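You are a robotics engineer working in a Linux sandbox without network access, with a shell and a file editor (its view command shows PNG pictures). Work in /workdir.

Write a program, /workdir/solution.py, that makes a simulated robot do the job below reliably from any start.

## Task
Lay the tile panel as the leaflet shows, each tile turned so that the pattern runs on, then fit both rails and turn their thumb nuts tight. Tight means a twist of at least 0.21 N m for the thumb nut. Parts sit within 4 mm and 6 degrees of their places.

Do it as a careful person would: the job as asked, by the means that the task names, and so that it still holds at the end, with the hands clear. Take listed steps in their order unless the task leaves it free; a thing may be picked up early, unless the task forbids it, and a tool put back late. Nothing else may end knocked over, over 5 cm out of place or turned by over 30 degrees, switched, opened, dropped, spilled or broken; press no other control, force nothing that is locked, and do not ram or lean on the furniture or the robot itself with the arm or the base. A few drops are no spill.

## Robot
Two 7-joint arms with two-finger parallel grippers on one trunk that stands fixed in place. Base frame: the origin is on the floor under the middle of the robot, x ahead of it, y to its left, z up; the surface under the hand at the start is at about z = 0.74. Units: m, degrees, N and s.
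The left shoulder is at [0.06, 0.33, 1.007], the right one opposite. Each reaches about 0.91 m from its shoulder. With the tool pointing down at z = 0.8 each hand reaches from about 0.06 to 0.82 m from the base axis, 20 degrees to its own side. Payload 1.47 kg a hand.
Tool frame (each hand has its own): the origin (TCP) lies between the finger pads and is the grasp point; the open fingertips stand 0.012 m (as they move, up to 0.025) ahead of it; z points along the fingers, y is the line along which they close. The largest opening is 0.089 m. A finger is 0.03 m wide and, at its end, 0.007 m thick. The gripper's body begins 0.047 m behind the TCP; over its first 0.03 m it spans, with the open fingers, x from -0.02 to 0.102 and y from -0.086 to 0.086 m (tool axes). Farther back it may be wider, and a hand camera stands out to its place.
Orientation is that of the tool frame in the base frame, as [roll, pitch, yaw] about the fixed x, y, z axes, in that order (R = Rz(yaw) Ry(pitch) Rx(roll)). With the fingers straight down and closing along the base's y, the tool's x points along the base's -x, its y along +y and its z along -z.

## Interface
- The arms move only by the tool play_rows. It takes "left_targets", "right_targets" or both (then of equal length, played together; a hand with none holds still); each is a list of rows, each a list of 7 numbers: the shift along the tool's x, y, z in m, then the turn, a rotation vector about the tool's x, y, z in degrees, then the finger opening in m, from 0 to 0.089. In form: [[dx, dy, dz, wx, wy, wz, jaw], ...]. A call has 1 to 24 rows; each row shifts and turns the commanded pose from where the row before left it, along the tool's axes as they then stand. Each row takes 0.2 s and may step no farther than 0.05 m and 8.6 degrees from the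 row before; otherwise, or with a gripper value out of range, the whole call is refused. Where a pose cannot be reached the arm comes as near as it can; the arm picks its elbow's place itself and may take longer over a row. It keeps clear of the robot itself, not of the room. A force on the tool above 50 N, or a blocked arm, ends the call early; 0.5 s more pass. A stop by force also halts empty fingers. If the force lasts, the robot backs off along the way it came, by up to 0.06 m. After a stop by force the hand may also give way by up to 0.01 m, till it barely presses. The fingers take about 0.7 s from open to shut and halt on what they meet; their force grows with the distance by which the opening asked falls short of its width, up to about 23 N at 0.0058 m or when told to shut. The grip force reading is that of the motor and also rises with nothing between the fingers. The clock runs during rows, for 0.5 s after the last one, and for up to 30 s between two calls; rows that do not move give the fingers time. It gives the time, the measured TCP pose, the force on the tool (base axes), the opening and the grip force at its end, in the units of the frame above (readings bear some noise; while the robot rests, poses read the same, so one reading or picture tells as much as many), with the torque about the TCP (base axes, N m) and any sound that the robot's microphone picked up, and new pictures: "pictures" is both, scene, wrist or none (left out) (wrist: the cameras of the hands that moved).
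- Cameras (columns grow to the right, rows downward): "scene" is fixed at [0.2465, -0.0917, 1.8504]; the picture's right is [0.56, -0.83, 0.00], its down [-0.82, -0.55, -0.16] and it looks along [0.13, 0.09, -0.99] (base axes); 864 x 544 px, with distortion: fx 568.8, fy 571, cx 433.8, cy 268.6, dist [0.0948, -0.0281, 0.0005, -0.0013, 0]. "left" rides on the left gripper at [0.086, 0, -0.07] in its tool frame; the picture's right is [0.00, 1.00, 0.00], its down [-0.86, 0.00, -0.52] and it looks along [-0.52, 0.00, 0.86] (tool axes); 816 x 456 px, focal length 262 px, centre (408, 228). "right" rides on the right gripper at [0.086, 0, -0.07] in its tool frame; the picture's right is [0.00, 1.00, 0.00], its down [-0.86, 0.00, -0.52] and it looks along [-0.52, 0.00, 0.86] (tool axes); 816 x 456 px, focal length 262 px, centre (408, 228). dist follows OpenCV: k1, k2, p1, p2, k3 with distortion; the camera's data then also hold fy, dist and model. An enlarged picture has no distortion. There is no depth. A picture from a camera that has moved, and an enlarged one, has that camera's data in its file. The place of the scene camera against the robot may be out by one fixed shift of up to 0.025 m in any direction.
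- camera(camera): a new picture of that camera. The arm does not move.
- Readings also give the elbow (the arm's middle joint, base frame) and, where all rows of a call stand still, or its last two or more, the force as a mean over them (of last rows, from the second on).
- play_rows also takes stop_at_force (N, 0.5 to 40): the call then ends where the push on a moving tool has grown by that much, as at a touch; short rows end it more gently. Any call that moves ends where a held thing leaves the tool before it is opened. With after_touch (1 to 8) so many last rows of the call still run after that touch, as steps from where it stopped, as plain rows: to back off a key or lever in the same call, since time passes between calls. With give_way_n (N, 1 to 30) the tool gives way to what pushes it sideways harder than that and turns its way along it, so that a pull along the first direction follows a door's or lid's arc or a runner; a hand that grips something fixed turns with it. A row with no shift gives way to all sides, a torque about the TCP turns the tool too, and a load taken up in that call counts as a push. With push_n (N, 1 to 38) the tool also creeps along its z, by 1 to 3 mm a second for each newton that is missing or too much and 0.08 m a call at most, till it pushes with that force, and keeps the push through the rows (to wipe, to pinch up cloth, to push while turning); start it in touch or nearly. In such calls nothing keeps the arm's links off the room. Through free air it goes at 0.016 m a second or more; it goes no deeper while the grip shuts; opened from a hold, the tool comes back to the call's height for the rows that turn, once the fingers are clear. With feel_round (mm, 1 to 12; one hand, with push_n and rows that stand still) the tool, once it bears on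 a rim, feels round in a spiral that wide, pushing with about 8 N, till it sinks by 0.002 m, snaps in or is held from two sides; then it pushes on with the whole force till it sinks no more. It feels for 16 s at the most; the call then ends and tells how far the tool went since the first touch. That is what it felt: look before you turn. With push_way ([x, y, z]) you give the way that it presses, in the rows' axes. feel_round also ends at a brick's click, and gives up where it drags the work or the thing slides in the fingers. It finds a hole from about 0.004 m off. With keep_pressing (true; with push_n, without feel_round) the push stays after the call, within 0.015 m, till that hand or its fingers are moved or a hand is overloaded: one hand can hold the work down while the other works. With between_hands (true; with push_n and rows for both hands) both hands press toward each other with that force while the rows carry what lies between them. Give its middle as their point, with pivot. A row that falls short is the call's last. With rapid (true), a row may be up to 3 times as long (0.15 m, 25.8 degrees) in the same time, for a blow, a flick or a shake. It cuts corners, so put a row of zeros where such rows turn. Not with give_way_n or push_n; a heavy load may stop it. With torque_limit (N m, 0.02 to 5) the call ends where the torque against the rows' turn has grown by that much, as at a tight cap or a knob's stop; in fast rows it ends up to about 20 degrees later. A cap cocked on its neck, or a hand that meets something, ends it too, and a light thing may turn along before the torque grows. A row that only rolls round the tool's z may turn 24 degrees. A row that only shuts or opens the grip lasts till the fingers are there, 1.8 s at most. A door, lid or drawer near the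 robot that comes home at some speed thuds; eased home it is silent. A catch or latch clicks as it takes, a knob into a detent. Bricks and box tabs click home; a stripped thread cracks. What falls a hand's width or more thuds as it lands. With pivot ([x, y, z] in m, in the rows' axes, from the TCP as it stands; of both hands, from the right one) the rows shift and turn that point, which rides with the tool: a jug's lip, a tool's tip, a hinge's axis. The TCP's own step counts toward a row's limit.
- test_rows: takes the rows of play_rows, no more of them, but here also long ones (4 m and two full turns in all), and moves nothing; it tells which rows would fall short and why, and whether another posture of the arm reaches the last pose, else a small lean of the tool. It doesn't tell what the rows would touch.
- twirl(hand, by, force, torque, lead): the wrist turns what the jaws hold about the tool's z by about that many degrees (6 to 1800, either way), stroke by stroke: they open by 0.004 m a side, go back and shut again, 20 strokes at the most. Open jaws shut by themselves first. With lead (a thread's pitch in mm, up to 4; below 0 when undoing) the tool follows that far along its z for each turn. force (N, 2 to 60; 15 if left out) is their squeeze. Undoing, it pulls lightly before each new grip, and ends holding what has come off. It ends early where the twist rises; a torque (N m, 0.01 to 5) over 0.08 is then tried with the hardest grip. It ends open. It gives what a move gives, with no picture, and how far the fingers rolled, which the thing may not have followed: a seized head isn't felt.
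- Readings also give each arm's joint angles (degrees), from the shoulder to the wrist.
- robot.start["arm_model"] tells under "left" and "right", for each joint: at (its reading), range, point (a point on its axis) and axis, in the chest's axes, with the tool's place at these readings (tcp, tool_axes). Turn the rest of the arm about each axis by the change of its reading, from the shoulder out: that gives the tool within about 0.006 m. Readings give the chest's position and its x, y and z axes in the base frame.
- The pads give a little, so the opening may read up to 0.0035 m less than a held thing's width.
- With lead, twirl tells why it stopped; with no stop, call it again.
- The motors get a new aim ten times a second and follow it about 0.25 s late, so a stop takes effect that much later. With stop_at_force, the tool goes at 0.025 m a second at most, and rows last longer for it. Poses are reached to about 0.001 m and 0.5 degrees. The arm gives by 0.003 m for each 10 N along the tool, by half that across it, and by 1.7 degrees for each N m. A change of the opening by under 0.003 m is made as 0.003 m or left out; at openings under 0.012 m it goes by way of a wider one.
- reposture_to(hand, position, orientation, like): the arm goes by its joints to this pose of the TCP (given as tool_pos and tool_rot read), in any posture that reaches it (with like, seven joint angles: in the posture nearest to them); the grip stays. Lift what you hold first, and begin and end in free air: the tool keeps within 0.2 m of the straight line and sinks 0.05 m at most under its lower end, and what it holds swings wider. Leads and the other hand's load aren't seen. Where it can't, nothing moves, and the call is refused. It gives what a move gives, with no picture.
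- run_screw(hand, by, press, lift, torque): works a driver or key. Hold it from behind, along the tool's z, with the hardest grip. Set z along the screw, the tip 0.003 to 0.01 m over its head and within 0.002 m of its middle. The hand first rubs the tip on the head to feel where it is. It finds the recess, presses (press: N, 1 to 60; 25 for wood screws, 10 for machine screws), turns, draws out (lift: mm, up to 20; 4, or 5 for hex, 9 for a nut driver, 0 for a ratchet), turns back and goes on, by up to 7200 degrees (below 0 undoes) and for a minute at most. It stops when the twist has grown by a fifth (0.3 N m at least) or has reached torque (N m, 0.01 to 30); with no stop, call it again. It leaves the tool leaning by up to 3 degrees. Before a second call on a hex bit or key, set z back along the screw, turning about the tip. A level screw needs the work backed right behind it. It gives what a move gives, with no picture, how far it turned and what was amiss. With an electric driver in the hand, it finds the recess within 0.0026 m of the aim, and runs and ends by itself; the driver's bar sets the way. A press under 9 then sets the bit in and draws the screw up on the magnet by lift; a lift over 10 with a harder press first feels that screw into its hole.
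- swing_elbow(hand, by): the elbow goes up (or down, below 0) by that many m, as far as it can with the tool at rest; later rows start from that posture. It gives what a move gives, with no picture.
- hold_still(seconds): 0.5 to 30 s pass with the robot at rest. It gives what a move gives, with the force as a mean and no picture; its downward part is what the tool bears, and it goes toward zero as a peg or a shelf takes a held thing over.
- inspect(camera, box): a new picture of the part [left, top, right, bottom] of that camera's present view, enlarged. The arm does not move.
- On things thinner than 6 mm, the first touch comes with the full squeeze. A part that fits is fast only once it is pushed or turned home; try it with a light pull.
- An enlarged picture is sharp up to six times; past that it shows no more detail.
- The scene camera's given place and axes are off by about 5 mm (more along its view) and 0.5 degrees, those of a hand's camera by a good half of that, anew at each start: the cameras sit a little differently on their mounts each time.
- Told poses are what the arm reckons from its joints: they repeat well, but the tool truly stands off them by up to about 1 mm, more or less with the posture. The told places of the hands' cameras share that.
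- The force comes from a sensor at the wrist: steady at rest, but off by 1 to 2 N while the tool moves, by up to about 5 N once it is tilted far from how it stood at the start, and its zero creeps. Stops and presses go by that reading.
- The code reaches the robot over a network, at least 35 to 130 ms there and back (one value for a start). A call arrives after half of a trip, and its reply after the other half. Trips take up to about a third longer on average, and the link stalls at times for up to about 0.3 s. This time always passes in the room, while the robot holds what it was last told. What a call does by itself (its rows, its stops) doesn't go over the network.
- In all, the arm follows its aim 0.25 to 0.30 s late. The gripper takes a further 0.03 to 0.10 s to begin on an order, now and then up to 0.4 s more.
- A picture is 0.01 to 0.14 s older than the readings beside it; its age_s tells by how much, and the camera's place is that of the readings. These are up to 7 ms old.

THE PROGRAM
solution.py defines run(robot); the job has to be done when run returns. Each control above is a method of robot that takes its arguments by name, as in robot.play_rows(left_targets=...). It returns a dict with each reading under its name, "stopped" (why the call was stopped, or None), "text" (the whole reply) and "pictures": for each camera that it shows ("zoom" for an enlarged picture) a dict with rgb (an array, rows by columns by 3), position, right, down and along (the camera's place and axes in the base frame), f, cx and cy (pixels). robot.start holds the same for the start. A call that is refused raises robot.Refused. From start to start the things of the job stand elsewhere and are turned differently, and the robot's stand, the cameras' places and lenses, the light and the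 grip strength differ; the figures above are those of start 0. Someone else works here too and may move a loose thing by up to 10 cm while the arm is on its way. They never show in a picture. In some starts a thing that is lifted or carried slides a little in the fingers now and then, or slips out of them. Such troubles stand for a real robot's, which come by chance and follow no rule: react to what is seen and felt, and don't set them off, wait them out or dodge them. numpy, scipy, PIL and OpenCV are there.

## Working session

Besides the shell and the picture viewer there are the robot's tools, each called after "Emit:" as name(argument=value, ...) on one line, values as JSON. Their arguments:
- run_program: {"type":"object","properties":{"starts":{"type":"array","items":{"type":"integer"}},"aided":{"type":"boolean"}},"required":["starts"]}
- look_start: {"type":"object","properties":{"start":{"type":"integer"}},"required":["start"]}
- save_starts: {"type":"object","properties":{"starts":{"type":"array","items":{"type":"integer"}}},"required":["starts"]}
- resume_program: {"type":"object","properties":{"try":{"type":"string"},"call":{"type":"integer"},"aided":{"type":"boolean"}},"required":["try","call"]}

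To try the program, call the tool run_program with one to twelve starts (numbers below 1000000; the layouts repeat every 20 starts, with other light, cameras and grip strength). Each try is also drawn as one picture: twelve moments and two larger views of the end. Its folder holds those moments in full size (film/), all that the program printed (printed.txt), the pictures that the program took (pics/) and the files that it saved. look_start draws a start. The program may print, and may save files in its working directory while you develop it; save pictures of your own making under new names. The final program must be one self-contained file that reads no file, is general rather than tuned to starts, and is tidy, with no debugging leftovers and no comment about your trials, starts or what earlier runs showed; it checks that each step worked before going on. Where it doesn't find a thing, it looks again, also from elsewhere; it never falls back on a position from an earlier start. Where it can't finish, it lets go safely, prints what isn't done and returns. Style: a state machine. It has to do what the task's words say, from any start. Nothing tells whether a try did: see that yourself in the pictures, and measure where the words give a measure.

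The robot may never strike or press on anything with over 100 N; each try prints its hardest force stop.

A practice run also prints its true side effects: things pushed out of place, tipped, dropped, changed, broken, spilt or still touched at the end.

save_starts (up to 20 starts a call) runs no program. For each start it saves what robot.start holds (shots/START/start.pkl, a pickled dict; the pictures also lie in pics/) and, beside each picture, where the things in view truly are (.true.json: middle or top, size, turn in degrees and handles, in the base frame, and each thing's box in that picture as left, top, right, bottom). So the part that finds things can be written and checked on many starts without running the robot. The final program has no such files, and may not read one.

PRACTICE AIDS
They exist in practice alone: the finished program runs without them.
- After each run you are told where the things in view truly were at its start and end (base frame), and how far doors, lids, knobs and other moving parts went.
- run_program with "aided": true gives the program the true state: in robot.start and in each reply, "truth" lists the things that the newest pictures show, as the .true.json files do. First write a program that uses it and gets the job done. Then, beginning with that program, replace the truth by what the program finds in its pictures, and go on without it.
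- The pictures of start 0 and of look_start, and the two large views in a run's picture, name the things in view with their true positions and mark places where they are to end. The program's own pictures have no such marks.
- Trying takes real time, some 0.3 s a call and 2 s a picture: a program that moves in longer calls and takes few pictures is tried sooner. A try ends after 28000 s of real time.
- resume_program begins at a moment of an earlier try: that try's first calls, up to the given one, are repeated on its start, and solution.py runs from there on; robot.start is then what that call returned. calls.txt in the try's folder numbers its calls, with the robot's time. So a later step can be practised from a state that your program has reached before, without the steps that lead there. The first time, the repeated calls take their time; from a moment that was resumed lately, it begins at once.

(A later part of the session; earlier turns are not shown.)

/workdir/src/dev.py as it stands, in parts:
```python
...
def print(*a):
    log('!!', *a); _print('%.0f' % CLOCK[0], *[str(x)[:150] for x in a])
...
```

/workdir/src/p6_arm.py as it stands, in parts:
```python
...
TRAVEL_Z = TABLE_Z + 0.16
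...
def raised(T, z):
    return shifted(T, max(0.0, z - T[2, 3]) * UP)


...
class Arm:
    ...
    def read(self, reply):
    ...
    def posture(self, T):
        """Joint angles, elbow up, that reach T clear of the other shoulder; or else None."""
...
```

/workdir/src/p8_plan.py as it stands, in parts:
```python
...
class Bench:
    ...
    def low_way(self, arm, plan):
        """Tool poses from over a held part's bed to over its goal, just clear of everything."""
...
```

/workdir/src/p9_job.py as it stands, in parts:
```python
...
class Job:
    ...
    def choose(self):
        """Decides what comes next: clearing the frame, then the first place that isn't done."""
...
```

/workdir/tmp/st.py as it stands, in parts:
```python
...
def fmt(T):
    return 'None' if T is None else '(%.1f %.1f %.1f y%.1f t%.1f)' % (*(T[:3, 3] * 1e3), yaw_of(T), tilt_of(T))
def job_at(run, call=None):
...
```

```bash
cd /workdir && sed -n 1,330p src/p9_job.py
```

```text
# ---------------------------------------------------------------- the state machine

class Job:
    """Each state is a method that does one step, checks it and returns the next state."""

    def __init__(self, robot):
        self.robot, self.bench = robot, Bench()
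        self.arms = [Arm(robot, "left"), Arm(robot, "right")]
        self.arm, self.plan, self.held = self.arms[0], None, None
        self.setbacks, self.searches = 0, 0

    def run(self):
        state = self.calibrate
        while state is not None:
            try:
                state = state()
            except (Setback, self.robot.Refused, ValueError, cv2.error) as trouble:
                print(f"Setback in {state.__name__}: {trouble}")
                self.setbacks += 1
                state = self.recover if state != self.finish and self.setbacks < 80 else None
        undone = [place.name for place in self.bench.places if not place.done]
        print("Not done: " + "; ".join(undone) if undone else "The panel is laid and fastened.")

    def use(self, arm):
        for other in self.arms:
            if other is not arm:
                other.park()
        self.arm = arm
        return arm

    def view(self, arm, target, headings, lean=16, distance=0.42, box=WIDE_BOX):
        """A picture of target from the first of the headings that the arm reaches, or None."""
        for share, heading in itertools.product((1, 0.85, 0.7), headings):
            T = view_pose(target, heading, lean, share * distance)
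            if arm.reaches(T, raised(T, TRAVEL_Z)):
                self.use(arm).travel(T, JAW_OPEN)
                return arm.picture(box)
        return None

    def look_at(self, arm, target, headings, distance):
        pic = self.view(arm, target, headings, distance=distance)
        if pic is not None:
            self.bench.see_all(arm, pic)

    # ---- finding things

    def calibrate(self):
        """Each arm finds the frame, feels its height and fits its camera's seat to it."""
        for arm in self.arms:
            if arm.frame is not None:
                continue
            for x, y in ((0.48, 0.04), (0.4, 0.2), (0.56, -0.12), (0.4, -0.12), (0.56, 0.2)):
                pic = self.view(arm, [x, y * arm.sign + 0.02, TABLE_Z], [0])
                frame = None if pic is None else find_frame(pic)
                if frame is not None:
                    break
            else:
                print("The tile frame was not found.")
                return self.finish
            arm.gain, pics = white_balance(pic, frame), [pic]
            for heading, x, y, distance in ((0, 0, 0.1, 0.3), (90, 0, 0.04, 0.3),
                                            (180, 0, 0.04, 0.3), (-90, 0, 0.04, 0.3),
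                                            (-90, 0.03, -0.04, 0.2), (0, -0.06, 0.03, 0.2),
                                            (90, -0.03, 0.04, 0.2)):
                pics.append(self.view(arm, apply(frame, [x, y * arm.sign, 0]), [heading * arm.sign],
                                      12 if distance > 0.25 else 0, distance, [60, 0, 756, 389]))
            pics = [pic for pic in pics if pic is not None]
            above = pose(frame[:3, 3] + (tip_reach(0) + 0.03) * UP, hand_axes(0))
            arm.travel(above, 0)
            if not arm.feel(shifted(above, -0.05 * UP), step=2.5 * MM):
                raise Setback("the fingers did not meet the plate")
            frame[2, 3] = arm.tool[2, 3] - tip_reach(0)
            arm.move(above)
            frame, agree, seat = fit_pose(
                pics, lambda eye: FRAME_EDGES, frame, np.array([10, 7, 5, 3, 2, 1.2, 0.8]) * MM,
                lift=0.01 * MM, lean=0.02, mount=(5 * MM, 1.0))
            if agree < 0.6:
                raise Setback("the views of the frame don't agree")
            arm.frame, arm.mount = pose(frame[:3, 3], rz(yaw_of(frame))), seat
            if self.bench.leaflet is None:
                pic = self.view(arm, apply(frame, [0.2, 0, 0]), [0], 45, 0.42, None)
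                self.bench.leaflet = None if pic is None else find_leaflet(pic, arm.frame)
        return self.survey

    def survey(self):
        for arm in sorted(self.arms, key=lambda arm: arm is not self.arm):
            self.look_at(arm, apply(arm.frame, [0, 0.34 * arm.sign, 0]), [90 * arm.sign, 0], 0.42)
        return self.choose

    def search(self):
        """Looks from further places for a part that is missing or can't be taken."""
        spots = [(x, y * side) for y in (0.15, 0.38, 0.58) for x in (-0.1, 0.13) for side in (1, -1)]
        if self.searches >= 2 * len(spots):
            return self.finish
        x, y = spots[self.searches % len(spots)]
        arm = self.arms[int(y < 0)]
        headings = [0, 90 * arm.sign][::1 if self.searches < len(spots) else -1]
        self.searches += 1
        self.look_at(arm, apply(arm.frame, [x, y, 0]), headings, 0.33)
        return self.choose

    def inspect(self, arm):
        """Looks down on the frame and notes what lies in each place."""
        pic = self.view(arm, apply(arm.frame, [0, 0.01 * arm.sign, 0]), [0], 16, 0.3)
        if pic is None:
            raise Setback("the frame can't be seen from above")
        railed = any(p.kind == "rail" and p.tries for p in self.bench.places)
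        edges = BAR_EDGES if railed else np.vstack([BAR_EDGES, PLATE_EDGES])
        frame, agree, _ = fit_pose([pic], lambda eye: edges, arm.frame,
                                   np.array([4, 2.5, 1.5, 1]) * MM, lift=0.3 * MM, lean=0.05)
        if agree < 0.5:
            frame = arm.frame
        hidden, fastening = [], self.bench.places[17].done
        for place in [] if fastening else self.bench.places[:18]:
            if place.tries == 0:
                continue
            T = place.pose if place.seen is None else place.seen
            T = frame @ pose([*T[:2, 3], place.pose[2, 3]], rz(yaw_of(T)))
            if place.kind == "rail":
                T = fit_rail(pic, T, (4, 2.5, 1.5, 1), **LEVEL)
            else:
                T = fit_tile(pic, place.kind, T, level=True)
            before, place.seen = place.seen, None if T is None else inv(frame) @ T
            if not self.lies_within(place, 0.024, 10):
                place.seen = None
                hidden += [(place, before)] * place.done
        self.bench.see_all(arm, pic)
        for place, before in hidden:
            if not any(p.kind == place.kind and apart(p.pose, frame @ before) < 0.04
                       and p.pose[2, 3] < frame[2, 3] + before[2, 3] + 6 * MM
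                       for p in self.bench.loose):
                place.seen = before
        for place in self.bench.places[:18]:
            place.done = place.done and self.lies_within(place, 3.3 * MM, 4.5)

    @staticmethod
    def lies_within(place, distance, turn):
        return place.seen is not None and apart(place.pose, place.seen) < distance and abs(
            wrap(yaw_of(place.seen) - yaw_of(place.pose), 180 if place.kind == "rail" else 360)) < turn

    # ---- taking a part

    def next_place(self):
        return next((place for place in self.bench.places if not place.done), None)

    def plan_for(self, parts, place=None):
        """The best way to bring one of the parts to a place; failing that, to a spot aside."""
        bench, pairs = self.bench, list(itertools.product(self.arms, parts))
        fallen = [p for p in parts if p.kind == "nut" and tilt_of(p.pose) > NUT_TILT]
        plan = place and best_plan(plan for arm, part in pairs if part not in fallen
                                   for plan in bench.plans_to_fit(arm, part, place))
        if plan is not None and plan.cost < 40:
            return plan
        return best_plan(plan for arm, part in pairs for plan in (
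            bench.plans_to_stand_up if part in fallen else bench.plans_to_set_aside)(arm, part)
        ) or plan

    def choose(self):
        """Decides what comes next: clearing the frame, then the first place that isn't done."""
        place = self.next_place()
        self.plan = self.plan_for(self.bench.on_frame(self.arm))
        if self.plan is None:
            if place is None or place.tries > 8:
                return self.finish
            if place.seen is not None:
                return {"rail": self.press_rail, "nut": self.check_nut}.get(place.kind,
                                                                            self.adjust_tile)
            self.plan = self.plan_for([p for p in self.bench.loose if p.kind == place.kind], place)
        if self.plan is None:
            return self.search
        unsure = self.plan.part.kind == "nut" and not self.plan.part.examined
        return self.examine_nut if unsure else self.approach

    def examine_nut(self):
        """Looks at a nut from two sides to tell how it lies."""
        arm, part, pics = self.use(self.plan.arm), self.plan.part, []
        near = apply(part.pose, NUT_MIDDLE)
        for heading in np.array([0, 90, -90, 180, 45, -45]) * arm.sign:
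            T = view_pose(near, heading, 0, 0.2, -16)
            if len(pics) < 2 and arm.reaches(T, raised(T, TRAVEL_Z)):
                arm.travel(T, JAW_OPEN)
                pics.append(arm.close_up(near, 0.035))
        T = find_nut(pics, near) if len(pics) == 2 else None
        if T is None:
            self.bench.loose.remove(part)
            raise Setback("no nut is where one seemed to be")
        part.pose, part.examined = T, True
        return self.choose

    def approach(self):
        """Hovers over the part and looks again, since it may have been moved."""
        plan = self.plan
        arm, part = self.use(plan.arm), plan.part
        arm.travel(plan.hover, plan.opening if part.kind != "rail" else 0.06)
        before = part.pose
        if part.kind in COLOURS:
            self.bench.see_tiles(arm, arm.close_up(before[:3, 3], 0.085))
            part = next((p for p in self.bench.loose if p is not part and p.kind == part.kind
                         and apart(p.pose, before) < 0.025), None)
            T = None if part is None else part.pose
        elif part.kind == "rail":
            pic = arm.close_up(apply(before, grid([-0.1, 0.1], [0], [0])), 0.02)
            T = fit_rail(pic, before, lean=(2.0, 4.0))
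        else:
            view = brass_view(arm.close_up(before[:3, 3], 0.03))
            T, agree = fit_nut([view], before, lift=0.5 * MM, lean=2.0)
            T = T if agree > 0.6 else None
        if T is None:
            raise Setback("the part is no longer where it was")
        part.pose, plan.part = T, part
        plan.opening, room = self.bench.room_for(arm, part, plan.grip)
        if apart(T, before) > 0.012 or turn_between(T, before) > 12 or room < -MM:
            self.bench.mishaps.append(plan.take)
            return self.choose
        return self.grasp

    def grasp(self):
        plan, arm = self.plan, self.arm
        arm.move(backed(plan.take, 0.022), jaw=plan.opening)
        if arm.feel(plan.take) and np.linalg.norm((arm.tool - plan.take)[:3, 3]) > 2 * MM:
            raise Setback("a finger came down on something")
        arm.grip(0)
        if not arm.holds(SIZES[plan.part.kind][1]):
            raise Setback(f"the fingers shut at {arm.width / MM:.1f} mm")
        self.bench.loose.remove(plan.part)
        self.held = plan.part
        return self.carry

    def carry(self):
        """Carries the part to above its goal, no higher than it has to go."""
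        plan, arm = self.plan, self.arm
        lift, *way = self.bench.low_way(arm, plan)
        arm.move(lift, step=0.012)
        arm.play(way + way[-1:])
        arm.arrived()
        if not arm.holds(SIZES[plan.part.kind][1]):
            raise Setback("the part slipped out of the fingers")
        if plan.place is None:
            return self.set_aside
        return {"rail": self.fit_rail, "nut": self.start_nut}.get(plan.part.kind, self.lay_tile)

    def measure_grip(self):
        """Sees how the part now sits in the fingers."""
        plan, arm = self.plan, self.arm
        T = arm.tool @ inv(plan.grip)
        if plan.part.kind == "rail":
            pic = arm.close_up(apply(T, grid([-0.1, 0.1], [0], [0])), 0.015)
            T = fit_rail(pic, T, (4, 2.5, 1.5, 1, 0.6), lean=(0.3, 5.0))
        elif plan.part.kind == "nut":
            T, agree = fit_nut([brass_view(arm.close_up(T[:3, 3], 0.025))], T,
                               (3, 2, 1.2, 0.8), lean=5.0, lift=2 * MM)
            T = T if agree > 0.5 else None
        else:
            T = fit_tile(arm.close_up(T[:3, 3], 0.045), plan.part.kind, T)
        if T is None:
            raise Setback("the part doesn't sit in the fingers as it should")
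        tipped = tilt_of(inv(T) @ arm.tool @ inv(plan.grip))
        plan.grip = inv(T) @ arm.tool
        if tipped > 10 or not arm.reaches(plan.put):
            raise Setback("the part has tipped in the fingers")

    def let_go(self, side=3 * MM):
        arm = self.arm
        arm.grip(arm.width + 2 * side)
        self.held = None
        arm.move(shifted(backed(arm.aim, 0.015), 0.015 * UP), step=0.015)

    def succeed(self, place):
        place.done, self.searches, self.bench.mishaps = True, 0, []
        return self.choose

    def set_aside(self):
        plan, arm = self.plan, self.arm
        arm.move(shifted(plan.put, 0.012 * UP), step=0.02)
        arm.feel(shifted(plan.put, -3 * MM * UP))
        self.bench.loose.append(Part(plan.part.kind, plan.goal))
        self.let_go(6 * MM)
        self.bench.mishaps = []
        self.look_at(arm, plan.goal[:3, 3], [0, 90 * arm.sign], 0.3)
        if apart(plan.part.pose, arm.frame) < 0.18:
            self.inspect(arm)
        return self.choose

    # ---- tiles

    def lay_tile(self):
        """Sets the tile down a finger's room short of its place and pushes it home."""
        plan, arm, place = self.plan, self.arm, self.plan.place
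        self.measure_grip()
        toward = arm.frame[:3, 1 - plan.gap]
        last = place is self.bench.places[15]
        put = shifted(plan.put, -0.6 * MM * toward) if last else plan.put
        height = (BAR_H + 1.5 * MM if last else 3 * MM) * UP
        aside = shifted(put, height - 4 * MM * toward)
        arm.move(pose([*aside[:2, 3], arm.aim[2, 3]], aside[:3, :3]),
                 shifted(aside, (TILE_H + 4 * MM) * UP - height), step=0.02)
        if arm.feel(aside):
            raise Setback("the tile came down on something")
        if arm.feel(shifted(put, height), step=2 * MM):
            arm.move(shifted(arm.aim, -0.5 * MM * toward))
        arm.feel(shifted(arm.aim, -height - MM * UP), step=2.5 * MM)
        if arm.tool[2, 3] - put[2, 3] > 2.5 * MM:
            raise Setback("the tile does not reach the plate")
        place.tries, place.pushes = place.tries + 1, 0
        place.seen = inv(arm.frame) @ plan.goal
        self.let_go()
        self.push_tile(place, plan.gap)
        place.seen = place.pose
        return self.check_tile

    def push_tile(self, place, axis):
        """Pushes a tile along one of the panel's axes with the back of the shut fingers."""
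        arm, reach = self.arm, TILE / 2 + FINGER
        along, across = np.eye(3)[axis], np.eye(3)[1 - axis]
        blocks, options = self.bench.blocks(arm), []
        for side, heading in itertools.product((0, -5, 5, -10, 10), (0, 180)):
            end = pose(place.pose[:3, 3] - reach * along + side * MM * across
                       + (tip_reach(0) - 12.5 * MM) * UP, hand_axes(heading + 90 * (1 - axis)))
            corners = apply(place.seen, grid([-TILE / 2, TILE / 2], [-TILE / 2, TILE / 2], [0]))
            start = shifted(end, (corners[:, axis].min() - FINGER - 3.5 * MM - end[axis, 3]) * along)
            start, end = arm.frame @ start, arm.frame @ end
            if clearance(apply(start, hand_points(0)), blocks) > MM and arm.reaches(start, end):
                options.append((abs(side) + abs(arm.spin_to(start)) / 10, start, end))
        if not options:
            return
        _, start, end = min(options, key=lambda option: option[0])
        above = shifted(start, 0.03 * UP)
        if arm.aim[2, 3] > TRAVEL_Z:
```

```bash
cd /workdir && sed -n 331,800p src/p9_job.py; cat src/dev.py
```

```text
            arm.travel(above, 0)
        else:
            arm.move(above, jaw=0, spin=arm.spin_to(above))
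            arm.grip(0)
        arm.move(shifted(start, 0.016 * UP))
        if arm.feel(start):
            raise Setback("the fingers came down on something beside the tile")
        arm.feel(end, step=3 * MM)
        clear = shifted(arm.aim, -3 * MM * arm.frame[:3, axis])
        arm.move(clear, shifted(clear, 0.04 * UP))

    def check_tile(self):
        self.inspect(self.arm)
        return self.choose

    def adjust_tile(self):
        """Accepts a tile that lies well; pushes one that lies short or askew."""
        place = self.next_place()
        corners = apply(place.seen, grid([-TILE / 2, TILE / 2], [-TILE / 2, TILE / 2], [0]))
        short = place.pose[:2, 3] - TILE / 2 - corners[:, :2].min(0)
        if short.max() < 1.3 * MM or place.pushes >= 3 and self.lies_within(place, 3 * MM, 4):
            return self.succeed(place)
        place.pushes += 1
        if place.pushes > 5:
            self.bench.loose.append(Part(place.kind, self.arm.frame @ place.seen))
            place.seen = None
            return self.choose
        self.push_tile(place, int(np.argmax(short)))
        place.seen = place.pose
        return self.check_tile

    # ---- rails and nuts

    def lower_over_stud(self, tip, down):
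        """Lowers the held part from the stud's tip, and feels round if it comes to bear on it."""
        arm, over = self.arm, shifted(tip, 4 * MM * UP)
        arm.move(pose([*over[:2, 3], arm.aim[2, 3]], over[:3, :3]), over)
        if arm.feel(down, 3.0, 2 * MM) and arm.tool[2, 3] > tip[2, 3] - 4 * MM:
            arm.play([arm.aim] * 2, push_n=3, feel_round=3)
        if arm.tool[2, 3] > tip[2, 3] - 4 * MM:
            raise Setback("the part doesn't go over its stud")
        self.plan.place.tries += 1
        self.plan.place.seen, self.plan.place.pushes = inv(arm.frame) @ self.plan.goal, 0

    def press_on(self, T, headings):
        """Presses lightly with the shut fingers on a face that belongs at T; gives its height."""
        arm = self.arm
        tops = [T @ pose(tip_reach(0) * UP, hand_axes(heading)) for heading in headings]
        top = min((top for top in tops if arm.reaches(top)), key=lambda top: abs(arm.spin_to(top)))
        above = shifted(top, 0.025 * UP)
        if apart(arm.aim, above) > 0.11 or arm.aim[2, 3] > TRAVEL_Z:
            arm.travel(above, 0)
        else:
            arm.move(raised(arm.aim, above[2, 3]))
            arm.move(above, jaw=0, spin=arm.spin_to(above))
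            arm.grip(0)
        arm.feel(shifted(top, -4 * MM * UP), 6.0)
        height = arm.tool[2, 3] - top[2, 3]
        arm.move(above)
        return height

    def fit_rail(self):
        """Brings the rail down over its posts as far as the fingers clear the tiles."""
        plan, arm = self.plan, self.arm
        self.measure_grip()
        lowest = apply(plan.put, hand_points(RAIL_W))[:, 2].min() - arm.frame[2, 3]
        self.lower_over_stud(shifted(plan.put, STUD_H * UP),
                             shifted(plan.put, (TILE_H + 0.7 * MM - lowest) * UP))
        self.let_go()
        return self.press_rail

    def press_rail(self):
        """Presses the rail down on both sides of the stud and checks that it lies flat."""
        arm, place = self.arm, self.next_place()
        heights = [self.press_on(arm.frame @ place.pose @ pose([along, 0, 0]), (0, 180))
                   for along in (0.05, -0.05)]
        self.inspect(arm)
        if max(np.abs(heights)) < 1.5 * MM and self.lies_within(place, 2.5 * MM, 2):
            return self.succeed(place)
        place.seen = None
        raise Setback("the rail does not lie flat on its posts")

    def start_nut(self):
        """Sets the nut on its stud and turns it down."""
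        plan, arm = self.plan, self.arm
        self.measure_grip()
        if np.linalg.norm(inv(plan.grip)[:2, 3]) > 2.5 * MM or tilt_of(plan.put @ pose(R=FLIP)) > 5:
            raise Setback("the nut sits askew in the fingers")
        self.lower_over_stud(shifted(plan.put, (STUD_H - RAIL_H) * UP), plan.put)
        self.held = None
        arm.twirl((arm.tool[2, 3] - plan.put[2, 3] + 1.5 * MM) / NUT_LEAD)
        return self.check_nut

    def nut_twist(self):
        """Grips the nut and leans on it a little at a time; gives the twist that it stood."""
        arm, free = self.arm, self.arm.twist
        arm.grip(0)
        twists = [free - arm.twist]
        while len(twists) < 30 and twists[-1] < NUT_AIM:
            arm.play([arm.aim @ pose(R=rz(0.6 if twists[-1] > 0.05 else 1.2))])
            twists.append(free - arm.twist)
        return max(twists)

    def check_nut(self):
        """Feels the nut's height and tries its twist; turns it on or takes it off if they fail."""
        arm, place = self.arm, self.next_place()
        seated = arm.frame @ place.pose
        height = self.press_on(seated, range(0, 360, 30))
        if height < -3 * MM:
            place.seen = None
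            raise Setback("the nut is not on its stud")
        arm.grip(NUT_FLATS + 0.012)
        grip = seated[:3, 3] + (tip_reach(NUT_FLATS) + height - 9 * MM) * UP
        arm.feel(pose(grip, arm.aim[:3, :3]))
        if height < 1.3 * MM and self.nut_twist() >= NUT_TIGHT:
            self.let_go(6 * MM)
            return self.succeed(place)
        place.pushes += 1
        if place.pushes < 3:
            arm.twirl((max(height, 0) + 1.5 * MM) / NUT_LEAD)
            return self.check_nut
        arm.twirl(-(STUD_H - RAIL_H - height) / NUT_LEAD)
        arm.grip(0)
        place.seen, self.held = None, Part("nut", seated)
        raise Setback("the nut does not run down its thread")

    # ---- setbacks and the end

    def recover(self):
        """Puts down what the hand may hold, then looks at everything again."""
        arm = self.arm
        arm.aim = arm.tool
        if self.plan is not None:
            self.bench.mishaps += [self.plan.take, self.plan.put]
        self.plan = None
        if self.held is not None and arm.jaw == 0 and arm.width > 0.012:
            arm.move(raised(arm.aim, TABLE_Z + 0.1), step=0.015)
            spot = self.bench.free_spot(arm, self.held)
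            heading = 0 if self.held.kind == "rail" else 90 * arm.sign
            above = pose([*spot[:2], arm.aim[2, 3]], hand_axes(heading))
            arm.move(above, spin=arm.spin_to(above), step=0.03)
            arm.feel(pose(spot + 0.02 * UP, above[:3, :3]))
        self.held = None
        if arm.jaw == 0 and arm.width > 5 * MM:
            arm.grip(min(JAW_OPEN, arm.width + 0.012))
        arm.move(raised(backed(arm.aim, 0.02), TRAVEL_Z), step=0.02)
        if any(other.frame is None for other in self.arms):
            return self.calibrate
        here = arm.tool[:3, 3]
        if np.abs(apply(inv(arm.frame), here)[1]) > PLATE:
            self.look_at(arm, [*here[:2], arm.frame[2, 3]], [90 * arm.sign, 0], 0.4)
        if np.abs(apply(inv(arm.frame), here)[1]) < PLATE + 0.1:
            self.inspect(arm)
        return self.choose if self.setbacks < 60 else self.finish

    def finish(self):
        for arm in sorted(self.arms, key=lambda arm: arm is not self.arm):
            arm.park()
        return None


def run(robot):
    Job(robot).run()


# ================================================================ development hooks
import pickle, time, traceback, functools
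np.set_printoptions(precision=1, suppress=True, linewidth=170)
LOG = open('log.txt', 'w')
_print = print
CLOCK = [0.0]
def log(*a):
    LOG.write('%6.1f ' % CLOCK[0] + ' '.join(str(x) for x in a) + '\n'); LOG.flush()
def print(*a):
    log('!!', *a); _print('%.0f' % CLOCK[0], *[str(x)[:150] for x in a])
def fmt(T):
    return 'None' if T is None else '(%.1f %.1f %.1f y%.1f t%.1f)' % (*(T[:3, 3] * 1e3), yaw_of(T), tilt_of(T))
def fmt6(D):
    return '(%.2f %.2f %.2f | %.2f %.2f %.2f)' % (*(D[:3, 3] * 1e3), *np.degrees(logr(D[:3, :3])))
TRUTH = [None]; META = []
class Spy:
    def __init__(s, robot): s.r = robot; s.n = 0
    def __getattr__(s, name):
        v = getattr(s.r, name)
        if name in ('start', 'Refused') or not callable(v): return v
        def call(**k):
            s.n += 1
            r = v(**k)
            CLOCK[0] = r.get('time', CLOCK[0])
            if r.get('truth'): TRUTH[0] = r['truth']
            if r.get('stopped') and 'as much as was asked' not in r['stopped']: log('   #%d stopped:' % s.n, r['stopped'][:160])
            t = r.get('text', '')
            for line in t.split('\n'):
                if any(w in line.lower() for w in ('sound', 'heard', 'thud', 'click', 'crack')) and not line.lower().strip().endswith('none'): log('   #%d SOUND' % s.n, line[:200])
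            if name in ('twirl',) or 'push_n' in k: log('   #%d' % s.n, name, {a: b for a, b in k.items() if 'targets' not in a}, ' / '.join(l for l in t.split('\n') if not l.startswith(('time', 'stopped', 'chest', 'left_', 'right_')))[:300], [r.get(a + '_tool_pos') for a in ('left', 'right') if k.get('hand') == a or a + '_targets' in k])
            return r
        return call
def _state(name):
    f = getattr(Job, name)
    @functools.wraps(f)
    def g(self, *a):
        if name != 'choose': log('#%d' % self.robot.n, name, self.arm.side)
        r = f(self, *a)
        h = HOOKS.get(name)
        if h: h(self, *a)
        return r
    setattr(Job, name, g)
def truth_near(T, h=0.016):
    c = [t for t in TRUTH[0] or [] if 'centre' in t]
    if not c: return ''
    m = apply(T, [0, 0, -h / 2])
    t = min(c, key=lambda t: np.linalg.norm(np.array(t['centre']) - m))
    return 'truth-est %s' % np.round((np.array(t['centre']) - m) * 1e3, 1)
def h_cal(j):
    for a in j.arms:
        if a.frame is not None: log('  frame', a.side, fmt(a.frame), 'mount', fmt6(pose(a.mount[:3, 3] - CAMERA_MOUNT[:3, 3], a.mount[:3, :3] @ CAMERA_MOUNT[:3, :3].T)), a.gain)
    log('  leaflet', fmt(j.bench.leaflet))
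def h_survey(j):
    log('  loose', ' '.join('%s%s' % (p.kind[:3], tuple(int(v) for v in p.pose[:2, 3] * 1e3)) for p in j.bench.loose))
def h_choose(j):
    p = j.plan
    if p: log('plan', p.arm.side, p.part.kind, fmt(p.part.pose), '->', p.place.name if p.place else 'aside ' + fmt(p.goal), 'grip', fmt(p.grip @ pose(R=FLIP)), 'open %.0f cost %.1f' % (p.opening * 1e3, p.cost), 'gap', p.gap)
def h_approach(j):
    log('  seen', fmt(j.plan.part.pose), truth_near(j.plan.part.pose, SIZES[j.plan.part.kind][2]), 'open %.0f' % (j.plan.opening * 1e3)); j.g0 = j.plan.grip
def h_grip(j):
    log('  in hand', fmt6(inv(j.plan.grip) @ j.g0 if 0 else pose(inv(j.plan.grip)[:3, 3] - inv(j.g0)[:3, 3], inv(j.plan.grip)[:3, :3] @ j.g0[:3, :3])), 'w %.1f' % (j.arm.width * 1e3), truth_near(j.arm.tool @ inv(j.plan.grip), SIZES[j.plan.part.kind][2]))
def h_inspect(j, arm):
    log('  panel', ' '.join(('%d:%.1f,%.1f,%.1f' % (i, *((p.seen - p.pose)[:2, 3] * 1e3), wrap(yaw_of(p.seen) - yaw_of(p.pose), 180)) if p.seen is not None else '%d:None' % i) for i, p in enumerate(j.bench.places) if p.tries and (not p.done or i == 15 or i % 4 == 3 and not j.bench.places[i + 1].tries or p.kind == 'rail' or j.bench.places[15].tries and not j.bench.places[15].done)), 'loose', len(j.bench.loose))
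HOOKS = dict(calibrate=h_cal, survey=h_survey, search=h_survey, choose=h_choose, approach=h_approach, measure_grip=h_grip, inspect=h_inspect)
for _n in [n for n, f in vars(Job).items() if callable(f) and not n.startswith('_') and n not in ('run', 'use', 'view', 'lies_within', 'look_at', 'let_go', 'next_place', 'plan_for', 'succeed', 'lower_over_stud', 'press_on') and not isinstance(f, staticmethod)]: _state(_n)
_feel = Arm.feel
def feel(self, T, *a, **k):
    r = _feel(self, T, *a, **k)
    log('   feel', 'HIT' if r else 'ok', 'off', (self.tool[:3, 3] - T[:3, 3]) * 1e3, 'F', self.force)
    return r
Arm.feel = feel
_tw = Job.nut_twist
def nut_twist(self):
    arm = self.arm; _play = arm.play; seen = []
    def play(*a, **k):
        r = _play(*a, **k); seen.append(round(float(arm.twist), 2)); return r
    arm.play = play
    t = _tw(self)
    log('   twist', t, seen)
    if EXTRA and self.next_place() is self.bench.places[19]:
        seen.clear()
        for k in range(40): arm.play([arm.aim @ pose(R=rz(2))])
        log('   extra', seen)
    del arm.play
    return t
Job.nut_twist = nut_twist
EXTRA = False
_picture = Arm.picture
def picture(self, box=None):
    p = _picture(self, box)
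    META.append(dict(n=self.robot.n, tool=p.tool, mount=p.mount, jaw=p.jaw, gain=self.gain, frame=self.frame, side=self.side, truth=TRUTH[0], f=p.f, c=p.centre))
    pickle.dump(META, open('meta.pkl', 'wb'))
    return p
Arm.picture = picture
RESUME = None
MAXSET = 12
_rec = Job.recover
def recover(self):
    if self.setbacks > MAXSET: return None
    return _rec(self)
Job.recover = recover
_choose = Job.choose
def choose(self):
    b = self.bench
    STATES[self.robot.n] = pickle.dumps(dict(arms=[(a.frame, a.mount, a.gain, a.jaw, a.parked, a.aim) for a in self.arms], arm=self.arms.index(self.arm), places=[vars(p) for p in b.places], loose=[vars(p) for p in b.loose], leaflet=b.leaflet, start=START[0]))
    pickle.dump(STATES, open('states.pkl', 'wb'))
    return _choose(self)
Job.choose = choose
STATES = {}; START = [None]
def make_job(robot):
    spy = Spy(robot)
    if RESUME:
        s = pickle.loads(pickle.load(open('/workdir/runs/%s/states.pkl' % RESUME[0], 'rb'))[RESUME[1]])
        spy.start = {**s['start'], **{k: v for k, v in robot.start.items() if k != 'pictures' and v is not None}}
        spy.n = RESUME[1]
    START[0] = {k: spy.start[k] for k in spy.start if k not in ('pictures', 'truth', 'text')}
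    START[0]['pictures'] = {k: dict(f=v['f'], cx=v['cx'], cy=v['cy'], rgb=np.zeros((456, 816, 0))) for k, v in spy.start['pictures'].items()}
    j = Job(spy)
    if RESUME:
        for a, v in zip(j.arms, s['arms']): a.frame, a.mount, a.gain, a.jaw, a.parked, a.aim = v
        j.arm = j.arms[s['arm']]; j.bench.leaflet = s['leaflet']
        for p, v in zip(j.bench.places, s['places']): vars(p).update({k: x for k, x in v.items() if k in ('seen', 'done', 'tries', 'pushes')})
        j.bench.loose = [Part(**v) for v in s['loose']]
        j.calibrate = j.choose
    return j
def run(robot):
    t0 = time.time()
    try:
        j = make_job(robot); j.run()
    except Exception:
        print(traceback.format_exc()[-140:]); log(traceback.format_exc())
    log('real %.0f cpu %.0f' % (time.time() - t0, time.process_time()))
```

```bash
cd /workdir && cat tmp/m.py tmp/lib.py tmp/st.py sm.sh lg.sh tmp/ed.py; ls runs | tail -20; ls runs/019_start0/pics | head -30; nproc
```

```text
exec(open('/workdir/tmp/lib.py').read())
# usage: m.py run:n run:n ...
ims=[]
for a in sys.argv[1:]:
    r,n=a.split(':'); M,get=run_pics(r); k=min(m['n'] for m in M if m['n']>=int(n)); print(r,k); ims.append(get(k).raw)
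c=2 if len(ims)<=4 else 3
mosaic(ims,'tmp/a.png',min(c,len(ims)),0.8 if c==2 else 0.6)
import glob, pickle, time, sys, json
for _f in sorted(glob.glob('/workdir/src/p[1-7]*.py')): exec(compile(open(_f).read(),_f,'exec'))
np.set_printoptions(precision=2, suppress=True, linewidth=170)
def load(run):
    S=pickle.load(open(glob.glob('/workdir/runs/%s*/shots.pkl'%run)[0],'rb'))
    return S,[Picture(s['pic'],pose(s['p'],s['R']),CAMERA_MOUNT.copy(),s['w']) for s in S]
def draw(pic,items,im=None):
    im=np.clip(pic.rgb,0,255).astype(np.uint8).copy() if im is None else im
    for T,E,col in items:
        for u in pic.project(apply(T,E[:,:3])): 
            if np.abs(u).max()<5000: cv2.circle(im,(int(u[0]*8),int(u[1]*8)),5,col,-1,cv2.LINE_AA,3)
    return im
def mosaic(ims,name='tmp/a.png',c=2,scale=1):
    ims=list(ims)
    while len(ims)%c: ims.append(ims[0]*0)
    m=np.vstack([np.hstack(ims[i:i+c]) for i in range(0,len(ims),c)])[...,::-1]
    cv2.imwrite(name,cv2.resize(m,None,fx=scale,fy=scale,interpolation=cv2.INTER_AREA))
RUNS=['009_start0','008_start1']+['009_start%d'%i for i in range(2,8)]
def calibrated(r,side):
    S,P=load(r)
    idx=[i for i,s in enumerate(S) if s['side']==side]
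    p=P[idx[0]]; F=find_frame(p)
    gain=white_balance(p,F)
    F[2,3]=.764
    F,ag,seat=fit_pose([P[i] for i in idx if S[i]['tag'] in('find','calib')],lambda eye:FRAME_EDGES,F,np.array([10,7,5,3,2,1.2,.8,.6])*MM,lift=1e-5,lean=0.1,mount=(5*MM,1.0))
    for i in idx: P[i].rgb=P[i].rgb*np.float32(gain); P[i].blurs={}; P[i].mount=seat
    return [S[i] for i in idx],[P[i] for i in idx],F,ag,seat
def run_pics(run):
    d=glob.glob('/workdir/runs/%s*'%run)[0]
    M=pickle.load(open(d+'/meta.pkl','rb'))
    files=[f for f in sorted(glob.glob(d+'/pics/*.png'),key=lambda f:int(f.split('/')[-1].split('_')[0])) if not f.split('/')[-1].startswith('000_')]
    assert abs(len(files)-len(M))<=1,(len(files),len(M))
    def get(n):
        i=[k for k,m in enumerate(M) if m['n']==n][0]; m=M[i]
        rgb=cv2.imread(files[i])[...,::-1]
        p=Picture(dict(rgb=rgb,f=m['f'],cx=m['c'][0],cy=m['c'][1]),m['tool'],m['mount'],m['jaw'],m['gain']); p.m=m; p.raw=rgb
        return p
    return M,get
import pickle, glob, types
for f in sorted(glob.glob('/workdir/src/p[1-9]*.py')): exec(compile(open(f).read(), f, 'exec'))
np.set_printoptions(precision=1, suppress=True, linewidth=170)
def fmt(T):
    return 'None' if T is None else '(%.1f %.1f %.1f y%.1f t%.1f)' % (*(T[:3, 3] * 1e3), yaw_of(T), tilt_of(T))
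def job_at(run, call=None):
    S = pickle.load(open('/workdir/runs/%s/states.pkl' % run, 'rb'))
    s = pickle.loads(S[call if call is not None else max(S)])
    j = Job(types.SimpleNamespace(start=s['start']))
    for a, v in zip(j.arms, s['arms']): a.frame, a.mount, a.gain, a.jaw, a.parked, a.aim = v
    j.arm = j.arms[s['arm']]; j.bench.leaflet = s['leaflet']
    for p, v in zip(j.bench.places, s['places']): vars(p).update({k: x for k, x in v.items() if k in ('seen', 'done', 'tries', 'pushes')})
    j.bench.loose = [Part(**v) for v in s['loose']]
    return j
#!/bin/sh
# summary of a batch
for d in /workdir/runs/$1*; do echo "== $(basename $d) $(tail -1 $d/log.txt)"; grep -E "SOUND|stopped|aside|search|twist |Traceback|Error" $d/log.txt | grep -v -E "!!|it sank|rose to the torque|stand" | cut -c1-${2:-150} | head -${3:-14}; done
#!/bin/sh
# compact log
grep -v -E "#[0-9]+ (grasp|carry|measure_grip|push_tile|check_tile|lay_tile|adjust_tile)|feel ok" /workdir/runs/$1/log.txt | cut -c1-${2:-170}
def sub(p,*pairs):
    p='/workdir/src/'+p; s=open(p).read()
    for a,b in pairs:
        assert s.count(a)==1,(p,s.count(a),a)
        s=s.replace(a,b)
    open(p,'w').write(s)
def between(p,a,b,new):
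    p='/workdir/src/'+p; s=open(p).read()
    i=s.index(a); j=s.index(b,i+1) if b else len(s)
    open(p,'w').write(s[:i]+new+s[j:])
011_start0
012_start0
013_start1
013_start2
014_start1
014_start2
014_start3
014_start4
015_start2
016_start2
017_start2
018_start2
019_start0
019_start21
019_start22
019_start24
019_start25
019_start26
019_start27
019_start3
000_left.json
000_left.png
000_right.json
000_right.png
000_scene.json
000_scene.png
006_zoom.json
006_zoom.png
009_zoom.json
009_zoom.png
013_zoom.json
013_zoom.png
017_zoom.json
017_zoom.png
020_zoom.json
020_zoom.png
024_zoom.json
024_zoom.png
029_zoom.json
029_zoom.png
033_zoom.json
033_zoom.png
045_left.json
045_left.png
051_zoom.json
051_zoom.png
054_zoom.json
054_zoom.png
058_zoom.json
058_zoom.png
2
```

```bash
cd /workdir && python - <<'E'
import cv2,glob,numpy as np
ims=[]
for r in ['0','21','22','3','24','25','26','27']:
    f=sorted(glob.glob('runs/019_start%s/pics/0[3-9]?_left.png'%r))[0]
    im=cv2.imread(f); print(f,im.shape)
    ims.append(cv2.resize(im[0:260,200:620],None,fx=1.1,fy=1.1))
m=np.vstack([np.hstack(ims[i:i+4]) for i in (0,4)])
cv2.imwrite('tmp/a.png',m)
E
```

```text
runs/019_start0/pics/045_left.png (456, 816, 3)
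runs/019_start21/pics/045_left.png (456, 816, 3)
runs/019_start22/pics/045_left.png (456, 816, 3)
runs/019_start3/pics/045_left.png (456, 816, 3)
runs/019_start24/pics/045_left.png (456, 816, 3)
runs/019_start25/pics/045_left.png (456, 816, 3)
runs/019_start26/pics/046_left.png (456, 816, 3)
runs/019_start27/pics/045_left.png (456, 816, 3)
```

View /workdir/tmp/a.png

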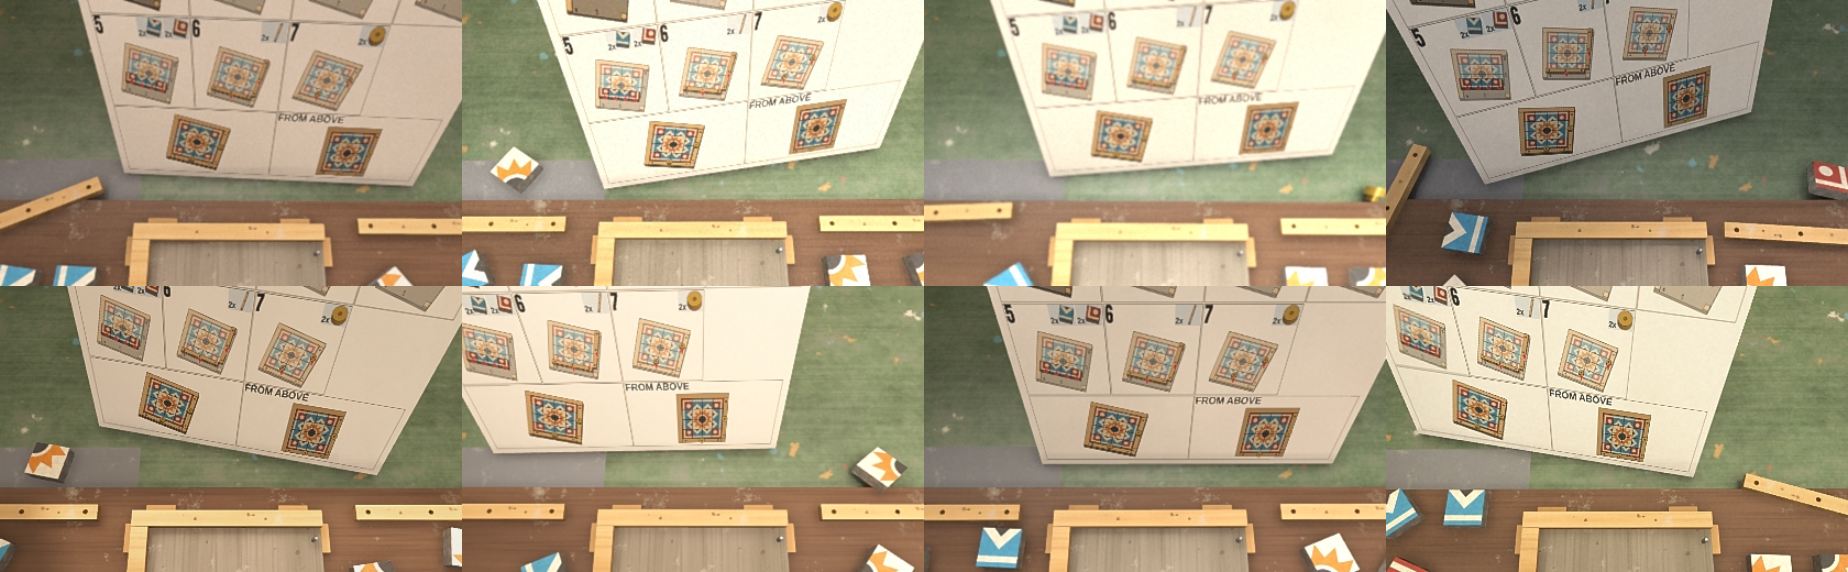

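```bash
cd /workdir && ./lg.sh 019_start3 220 | tail -50; echo; ./lg.sh 019_start27 220 | grep -v "panel\|seen\|in hand" | tail -40
```

```text
 871.7   loose nut(245, 521) rai(575, 405)
 871.7 plan left rail (575.4 405.2 761.5 y163.3 t0.0) -> the near rail grip (0.0 0.0 20.9 y0.0 t0.0) open 37 cost 10.4 gap None
 871.7 #565 approach left
 878.1   seen (574.8 405.0 762.1 y163.3 t0.1)  open 37
 887.9 #573 fit_rail left
 887.9   in hand (-0.19 0.09 1.68 | 0.01 0.00 0.04) w 20.9 
 894.2 #578 press_rail left
 899.8    feel HIT off [ 0.3 -0.4  4. ] F [-0.6  0.6  1.5]
 906.7    feel HIT off [-0.4  0.2  4. ] F [-0.4  0.9  1.4]
 907.7 #588 inspect left
 912.9   panel 15:-0.2,-1.4,0.0 16:0.3,-0.6,-0.1 17:-0.6,-0.3,0.2 loose 1
 912.9 plan left nut (245.1 521.2 758.5 y0.0 t0.0) -> the right nut grip (0.0 0.0 16.3 y0.0 t0.0) open 38 cost 10.2 gap None
 912.9 #592 examine_nut left
 923.5 plan left nut (239.0 518.6 752.4 y178.6 t90.0) -> aside (388.4 383.6 772.0 y90.0 t20.0) grip (-15.8 0.0 4.6 y180.0 t45.0) open 39 cost 18.9 gap None
 923.5 #599 approach left
 934.1   seen (239.6 518.5 750.9 y179.0 t89.1)  open 43
 934.1 plan left nut (239.6 518.5 750.9 y179.0 t89.1) -> aside (388.4 383.4 772.0 y90.0 t19.1) grip (-19.9 -0.0 3.5 y-180.0 t44.1) open 39 cost 27.5 gap None
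 934.1 #603 approach left
 941.2 !! Setback in approach: the left arm did not arrive: it fell short
 941.2 #606 recover left
 948.4 plan left nut (250.9 516.4 758.5 y0.0 t0.0) -> the right nut grip (0.0 0.0 19.8 y-30.0 t0.0) open 43 cost 14.1 gap None
 948.4 #610 examine_nut left
 958.3 plan left nut (239.1 518.9 752.9 y178.5 t89.5) -> aside (388.4 377.5 771.9 y-90.0 t14.5) grip (-14.7 0.0 6.1 y180.0 t39.5) open 39 cost 26.6 gap None
 958.3 #617 approach left
 970.0   seen (239.6 518.5 751.7 y179.0 t89.1)  open 43
 977.0 !! Setback in carry: the left arm did not arrive: it fell short
 977.0 #626 recover left
 979.4 !! Setback in recover: the left arm did not arrive: it fell short
 979.4 #628 recover left
 981.5 !! Setback in recover: the left arm did not arrive: it fell short
 981.5 #630 recover left
 983.4 !! Setback in recover: the left arm did not arrive: it fell short
 983.4 #632 recover left
 985.2 !! Setback in recover: the left arm did not arrive: it fell short
 985.2 #634 recover left
 987.0 !! Setback in recover: the left arm did not arrive: it fell short
 987.0 #636 recover left
 988.9 !! Setback in recover: the left arm did not arrive: it fell short
 988.9 #638 recover left
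 990.7 !! Setback in recover: the left arm did not arrive: it fell short
 990.7 #640 recover left
 992.5 !! Setback in recover: the left arm did not arrive: it fell short
 992.5 #642 recover left
 994.4 !! Setback in recover: the left arm did not arrive: it fell short
 994.4 #644 recover left
 996.2 !! Setback in recover: the left arm did not arrive: it fell short
 996.2 #646 recover left
 998.1 !! Setback in recover: the left arm did not arrive: it fell short
 998.1 !! Not done: the right nut; the near nut
 998.1 real 901 cpu 63

 956.7   loose nut(497, -430) nut(289, 362) rai(467, 389)
 956.7 #605 search left
 964.2   loose nut(289, 362) rai(467, 389) nut(497, -426)
 964.2 #610 search right
 969.9   loose rai(467, 389) nut(497, -426) nut(288, 358)
 969.9 #615 search left
 975.0   loose rai(467, 389) nut(497, -426) nut(288, 358)
 975.0 #620 search right
 980.6   loose nut(497, -426) nut(288, 358) rai(467, 389)
 980.6 #625 search left
 986.7   loose nut(288, 358) rai(467, 389) nut(498, -423)
 986.7 #630 search right
 996.1   loose nut(288, 358) rai(467, 389) nut(498, -423)
 996.1 #635 search left
1008.1   loose nut(288, 358) rai(467, 389) nut(498, -423)
1008.1 #640 search right
1019.7   loose nut(288, 358) rai(467, 389) nut(498, -423)
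1019.7 #645 search left
1030.8   loose nut(288, 358) rai(467, 389) nut(498, -423)
1030.8 #650 search right
1041.8   loose nut(498, -423) rai(467, 389) nut(291, 362)
1041.8 #655 search left
1051.9   loose rai(467, 389) nut(291, 362) nut(501, -423)
1051.9 #660 search right
1061.7   loose nut(501, -423) rai(467, 389) nut(289, 362)
1061.7 #665 search left
1071.6   loose rai(467, 389) nut(289, 362)
1071.6 #670 search right
1080.8   loose rai(466, 388) nut(292, 357)
1080.8 #675 search left
1089.5   loose rai(466, 388) nut(292, 357)
1089.5 #680 search right
1098.3   loose rai(466, 389) nut(290, 360)
1098.3 #685 search left
1107.4   loose rai(466, 389) nut(290, 360)
1107.4 #690 search right
1107.4   loose rai(466, 389) nut(290, 360)
1107.4 #690 finish right
1112.0 !! Not done: the near rail; the right nut; the near nut
1112.0 real 1003 cpu 73
```

```bash
cd /workdir && sed -n '600,630p' runs/019_start3/calls.txt | cut -c1-260; python - <<'E'
exec(open('tmp/st.py').read())
j=job_at('019_start3',617)
a=j.arms[0]
print(np.degrees(a.limits).T)
print(a.points*1e3, a.axes)
j.choose(); p=j.plan
for n,T in (('hover hi',raised(p.hover,TRAVEL_Z)),('hover',p.hover),('take',p.take),('put',p.put)):
    print(n,fmt(T),np.degrees(a.posture(T)))
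a.aim=a.tool=p.take; a.joints=a.posture(p.take); a.width=0.027
for T in j.bench.low_way(a,p):
    q=a.posture(T); print(fmt(T), None if q is None else np.degrees(q))
E
```

```text
600 927.4 s play_rows
601 931.1 s reposture_to
602 934.1 s play_rows
603 934.1 s inspect
604 937.4 s play_rows
605 940.1 s reposture_to
606 941.2 s play_rows
607 942.4 s play_rows
608 947.0 s reposture_to
609 948.4 s play_rows
610 948.5 s inspect
611 951.8 s reposture_to
612 953.2 s play_rows
613 953.2 s inspect
614 954.7 s play_rows
615 956.9 s reposture_to
616 958.3 s play_rows
617 958.4 s inspect
618 962.6 s play_rows
619 966.6 s reposture_to
620 970.0 s play_rows
621 970.1 s inspect
622 971.3 s play_rows
623 973.1 s play_rows
624 974.5 s play_rows
625 976.0 s play_rows
626 977.0 s play_rows
627 978.5 s play_rows
628 979.4 s play_rows
629 980.7 s play_rows
630 981.5 s play_rows
[[-175. -116. -175.   -3. -175.  -95. -175.]
 [ 175.  118.  175.  181.  175.  178.  175.]]
[[  59.9  330.1 1007. ]
 [  59.9  330.1 1007. ]
 [ -54.4  503.  1214.1]
 [ -14.1  491.7 1245.8]
 [ 287.5  339.7 1342.1]
 [ 287.5  339.7 1342.1]
 [ 352.2  300.  1245.1]] [[ 0.   0.  -1. ]
 [ 0.8  0.6  0. ]
 [ 0.4 -0.6 -0.7]
 [ 0.5  0.8 -0.4]
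 [-0.8  0.5 -0.1]
 [ 0.5  0.9  0. ]
 [ 0.  -0.   1. ]]
hover hi (198.7 519.9 900.0 y178.5 t130.0) [ -99.7  -48.3   -0.1  176.    51.3   74.  -126.2]
hover (198.7 519.9 825.0 y178.5 t130.0) [ -94.2  -26.6   -0.   177.3   63.5   58.4 -145.2]
take (233.2 519.0 767.7 y178.5 t130.0) [ -79.8   -4.    -0.   172.6   88.9   49.2 -165. ]
put (388.4 369.9 781.4 y90.0 t155.0) [  3.7   0.    0.  153.8 -44.8  36.8 -47.4]
(233.2 519.0 806.4 y178.5 t130.0) [ -80.6  -19.4   -0.   176.5   78.6   50.7 -150.1]
(240.6 511.9 807.3 y174.3 t133.6) [ -74.8  -21.7   -0.   176.3   75.2   47.6 -145.1]
(248.0 504.8 807.3 y170.1 t137.1) [ -69.1  -23.1   -0.   175.9   71.7   44.7 -140.3]
(255.4 497.7 807.3 y165.9 t140.7) [ -63.5  -24.1   -0.   175.4   67.8   41.9 -135.5]
(262.7 490.6 805.0 y161.6 t144.3) [ -57.9  -23.9   -0.1  174.7   64.1   39.1 -131.4]
(270.1 483.5 796.7 y157.4 t147.9) [ -52.   -21.3   -0.   173.7   62.5   35.3 -129.5]
(277.5 476.4 794.9 y153.2 t151.4) [ -46.9  -20.7   -0.   173.    57.8   32.9 -124.8]
(284.9 469.3 795.0 y149.0 t155.0) [ -42.3  -20.5   -0.   172.4   51.6   31.1 -119. ]
(292.3 462.2 795.0 y144.8 t158.6) [ -38.1  -20.1   -0.1  171.7   45.    29.7 -113.2]
(299.7 455.1 795.0 y140.6 t162.1) [ -34.2  -19.4   -0.   170.9   37.8   28.7 -107.2]
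(307.1 448.0 795.4 y136.4 t165.7) [ -30.6  -18.7   -0.   170.    30.3   28.1 -101.1]
(314.5 440.9 795.6 y132.1 t169.3) [-27.3 -17.7  -0.1 168.9  22.6  27.9 -95.1]
(321.9 433.8 795.7 y127.9 t172.9) [-24.1 -16.6  -0.  167.7  14.9  28.  -89.3]
(329.3 426.7 795.7 y123.7 t176.4) [-21.  -15.3  -0.  166.3   7.3  28.4 -83.7]
(336.7 419.6 795.7 y0.0 t180.0) [-17.9 -13.9   0.  164.8   0.   29.1 -78.4]
(344.0 412.5 795.7 y115.3 t176.4) [-14.8 -12.4   0.  163.2  -7.   30.1 -73.4]
(351.4 405.4 795.6 y111.1 t172.9) [-11.7 -10.9   0.  161.6 -13.7  31.2 -68.7]
(358.8 398.3 795.3 y106.9 t169.3) [ -8.5  -9.2   0.1 160.  -20.   32.5 -64.4]
(366.2 391.2 794.8 y102.6 t165.7) [ -5.3  -7.6   0.  158.4 -26.   33.9 -60.3]
(373.6 384.1 794.3 y98.4 t162.1) [ -2.1  -5.8   0.  156.8 -31.8  35.4 -56.5]
(381.0 377.0 793.6 y94.2 t158.6) [  1.1  -4.1   0.  155.3 -37.3  36.9 -53. ]
(388.4 369.9 792.8 y90.0 t155.0) [  4.2  -2.3   0.  154.  -42.6  38.5 -49.6]
```

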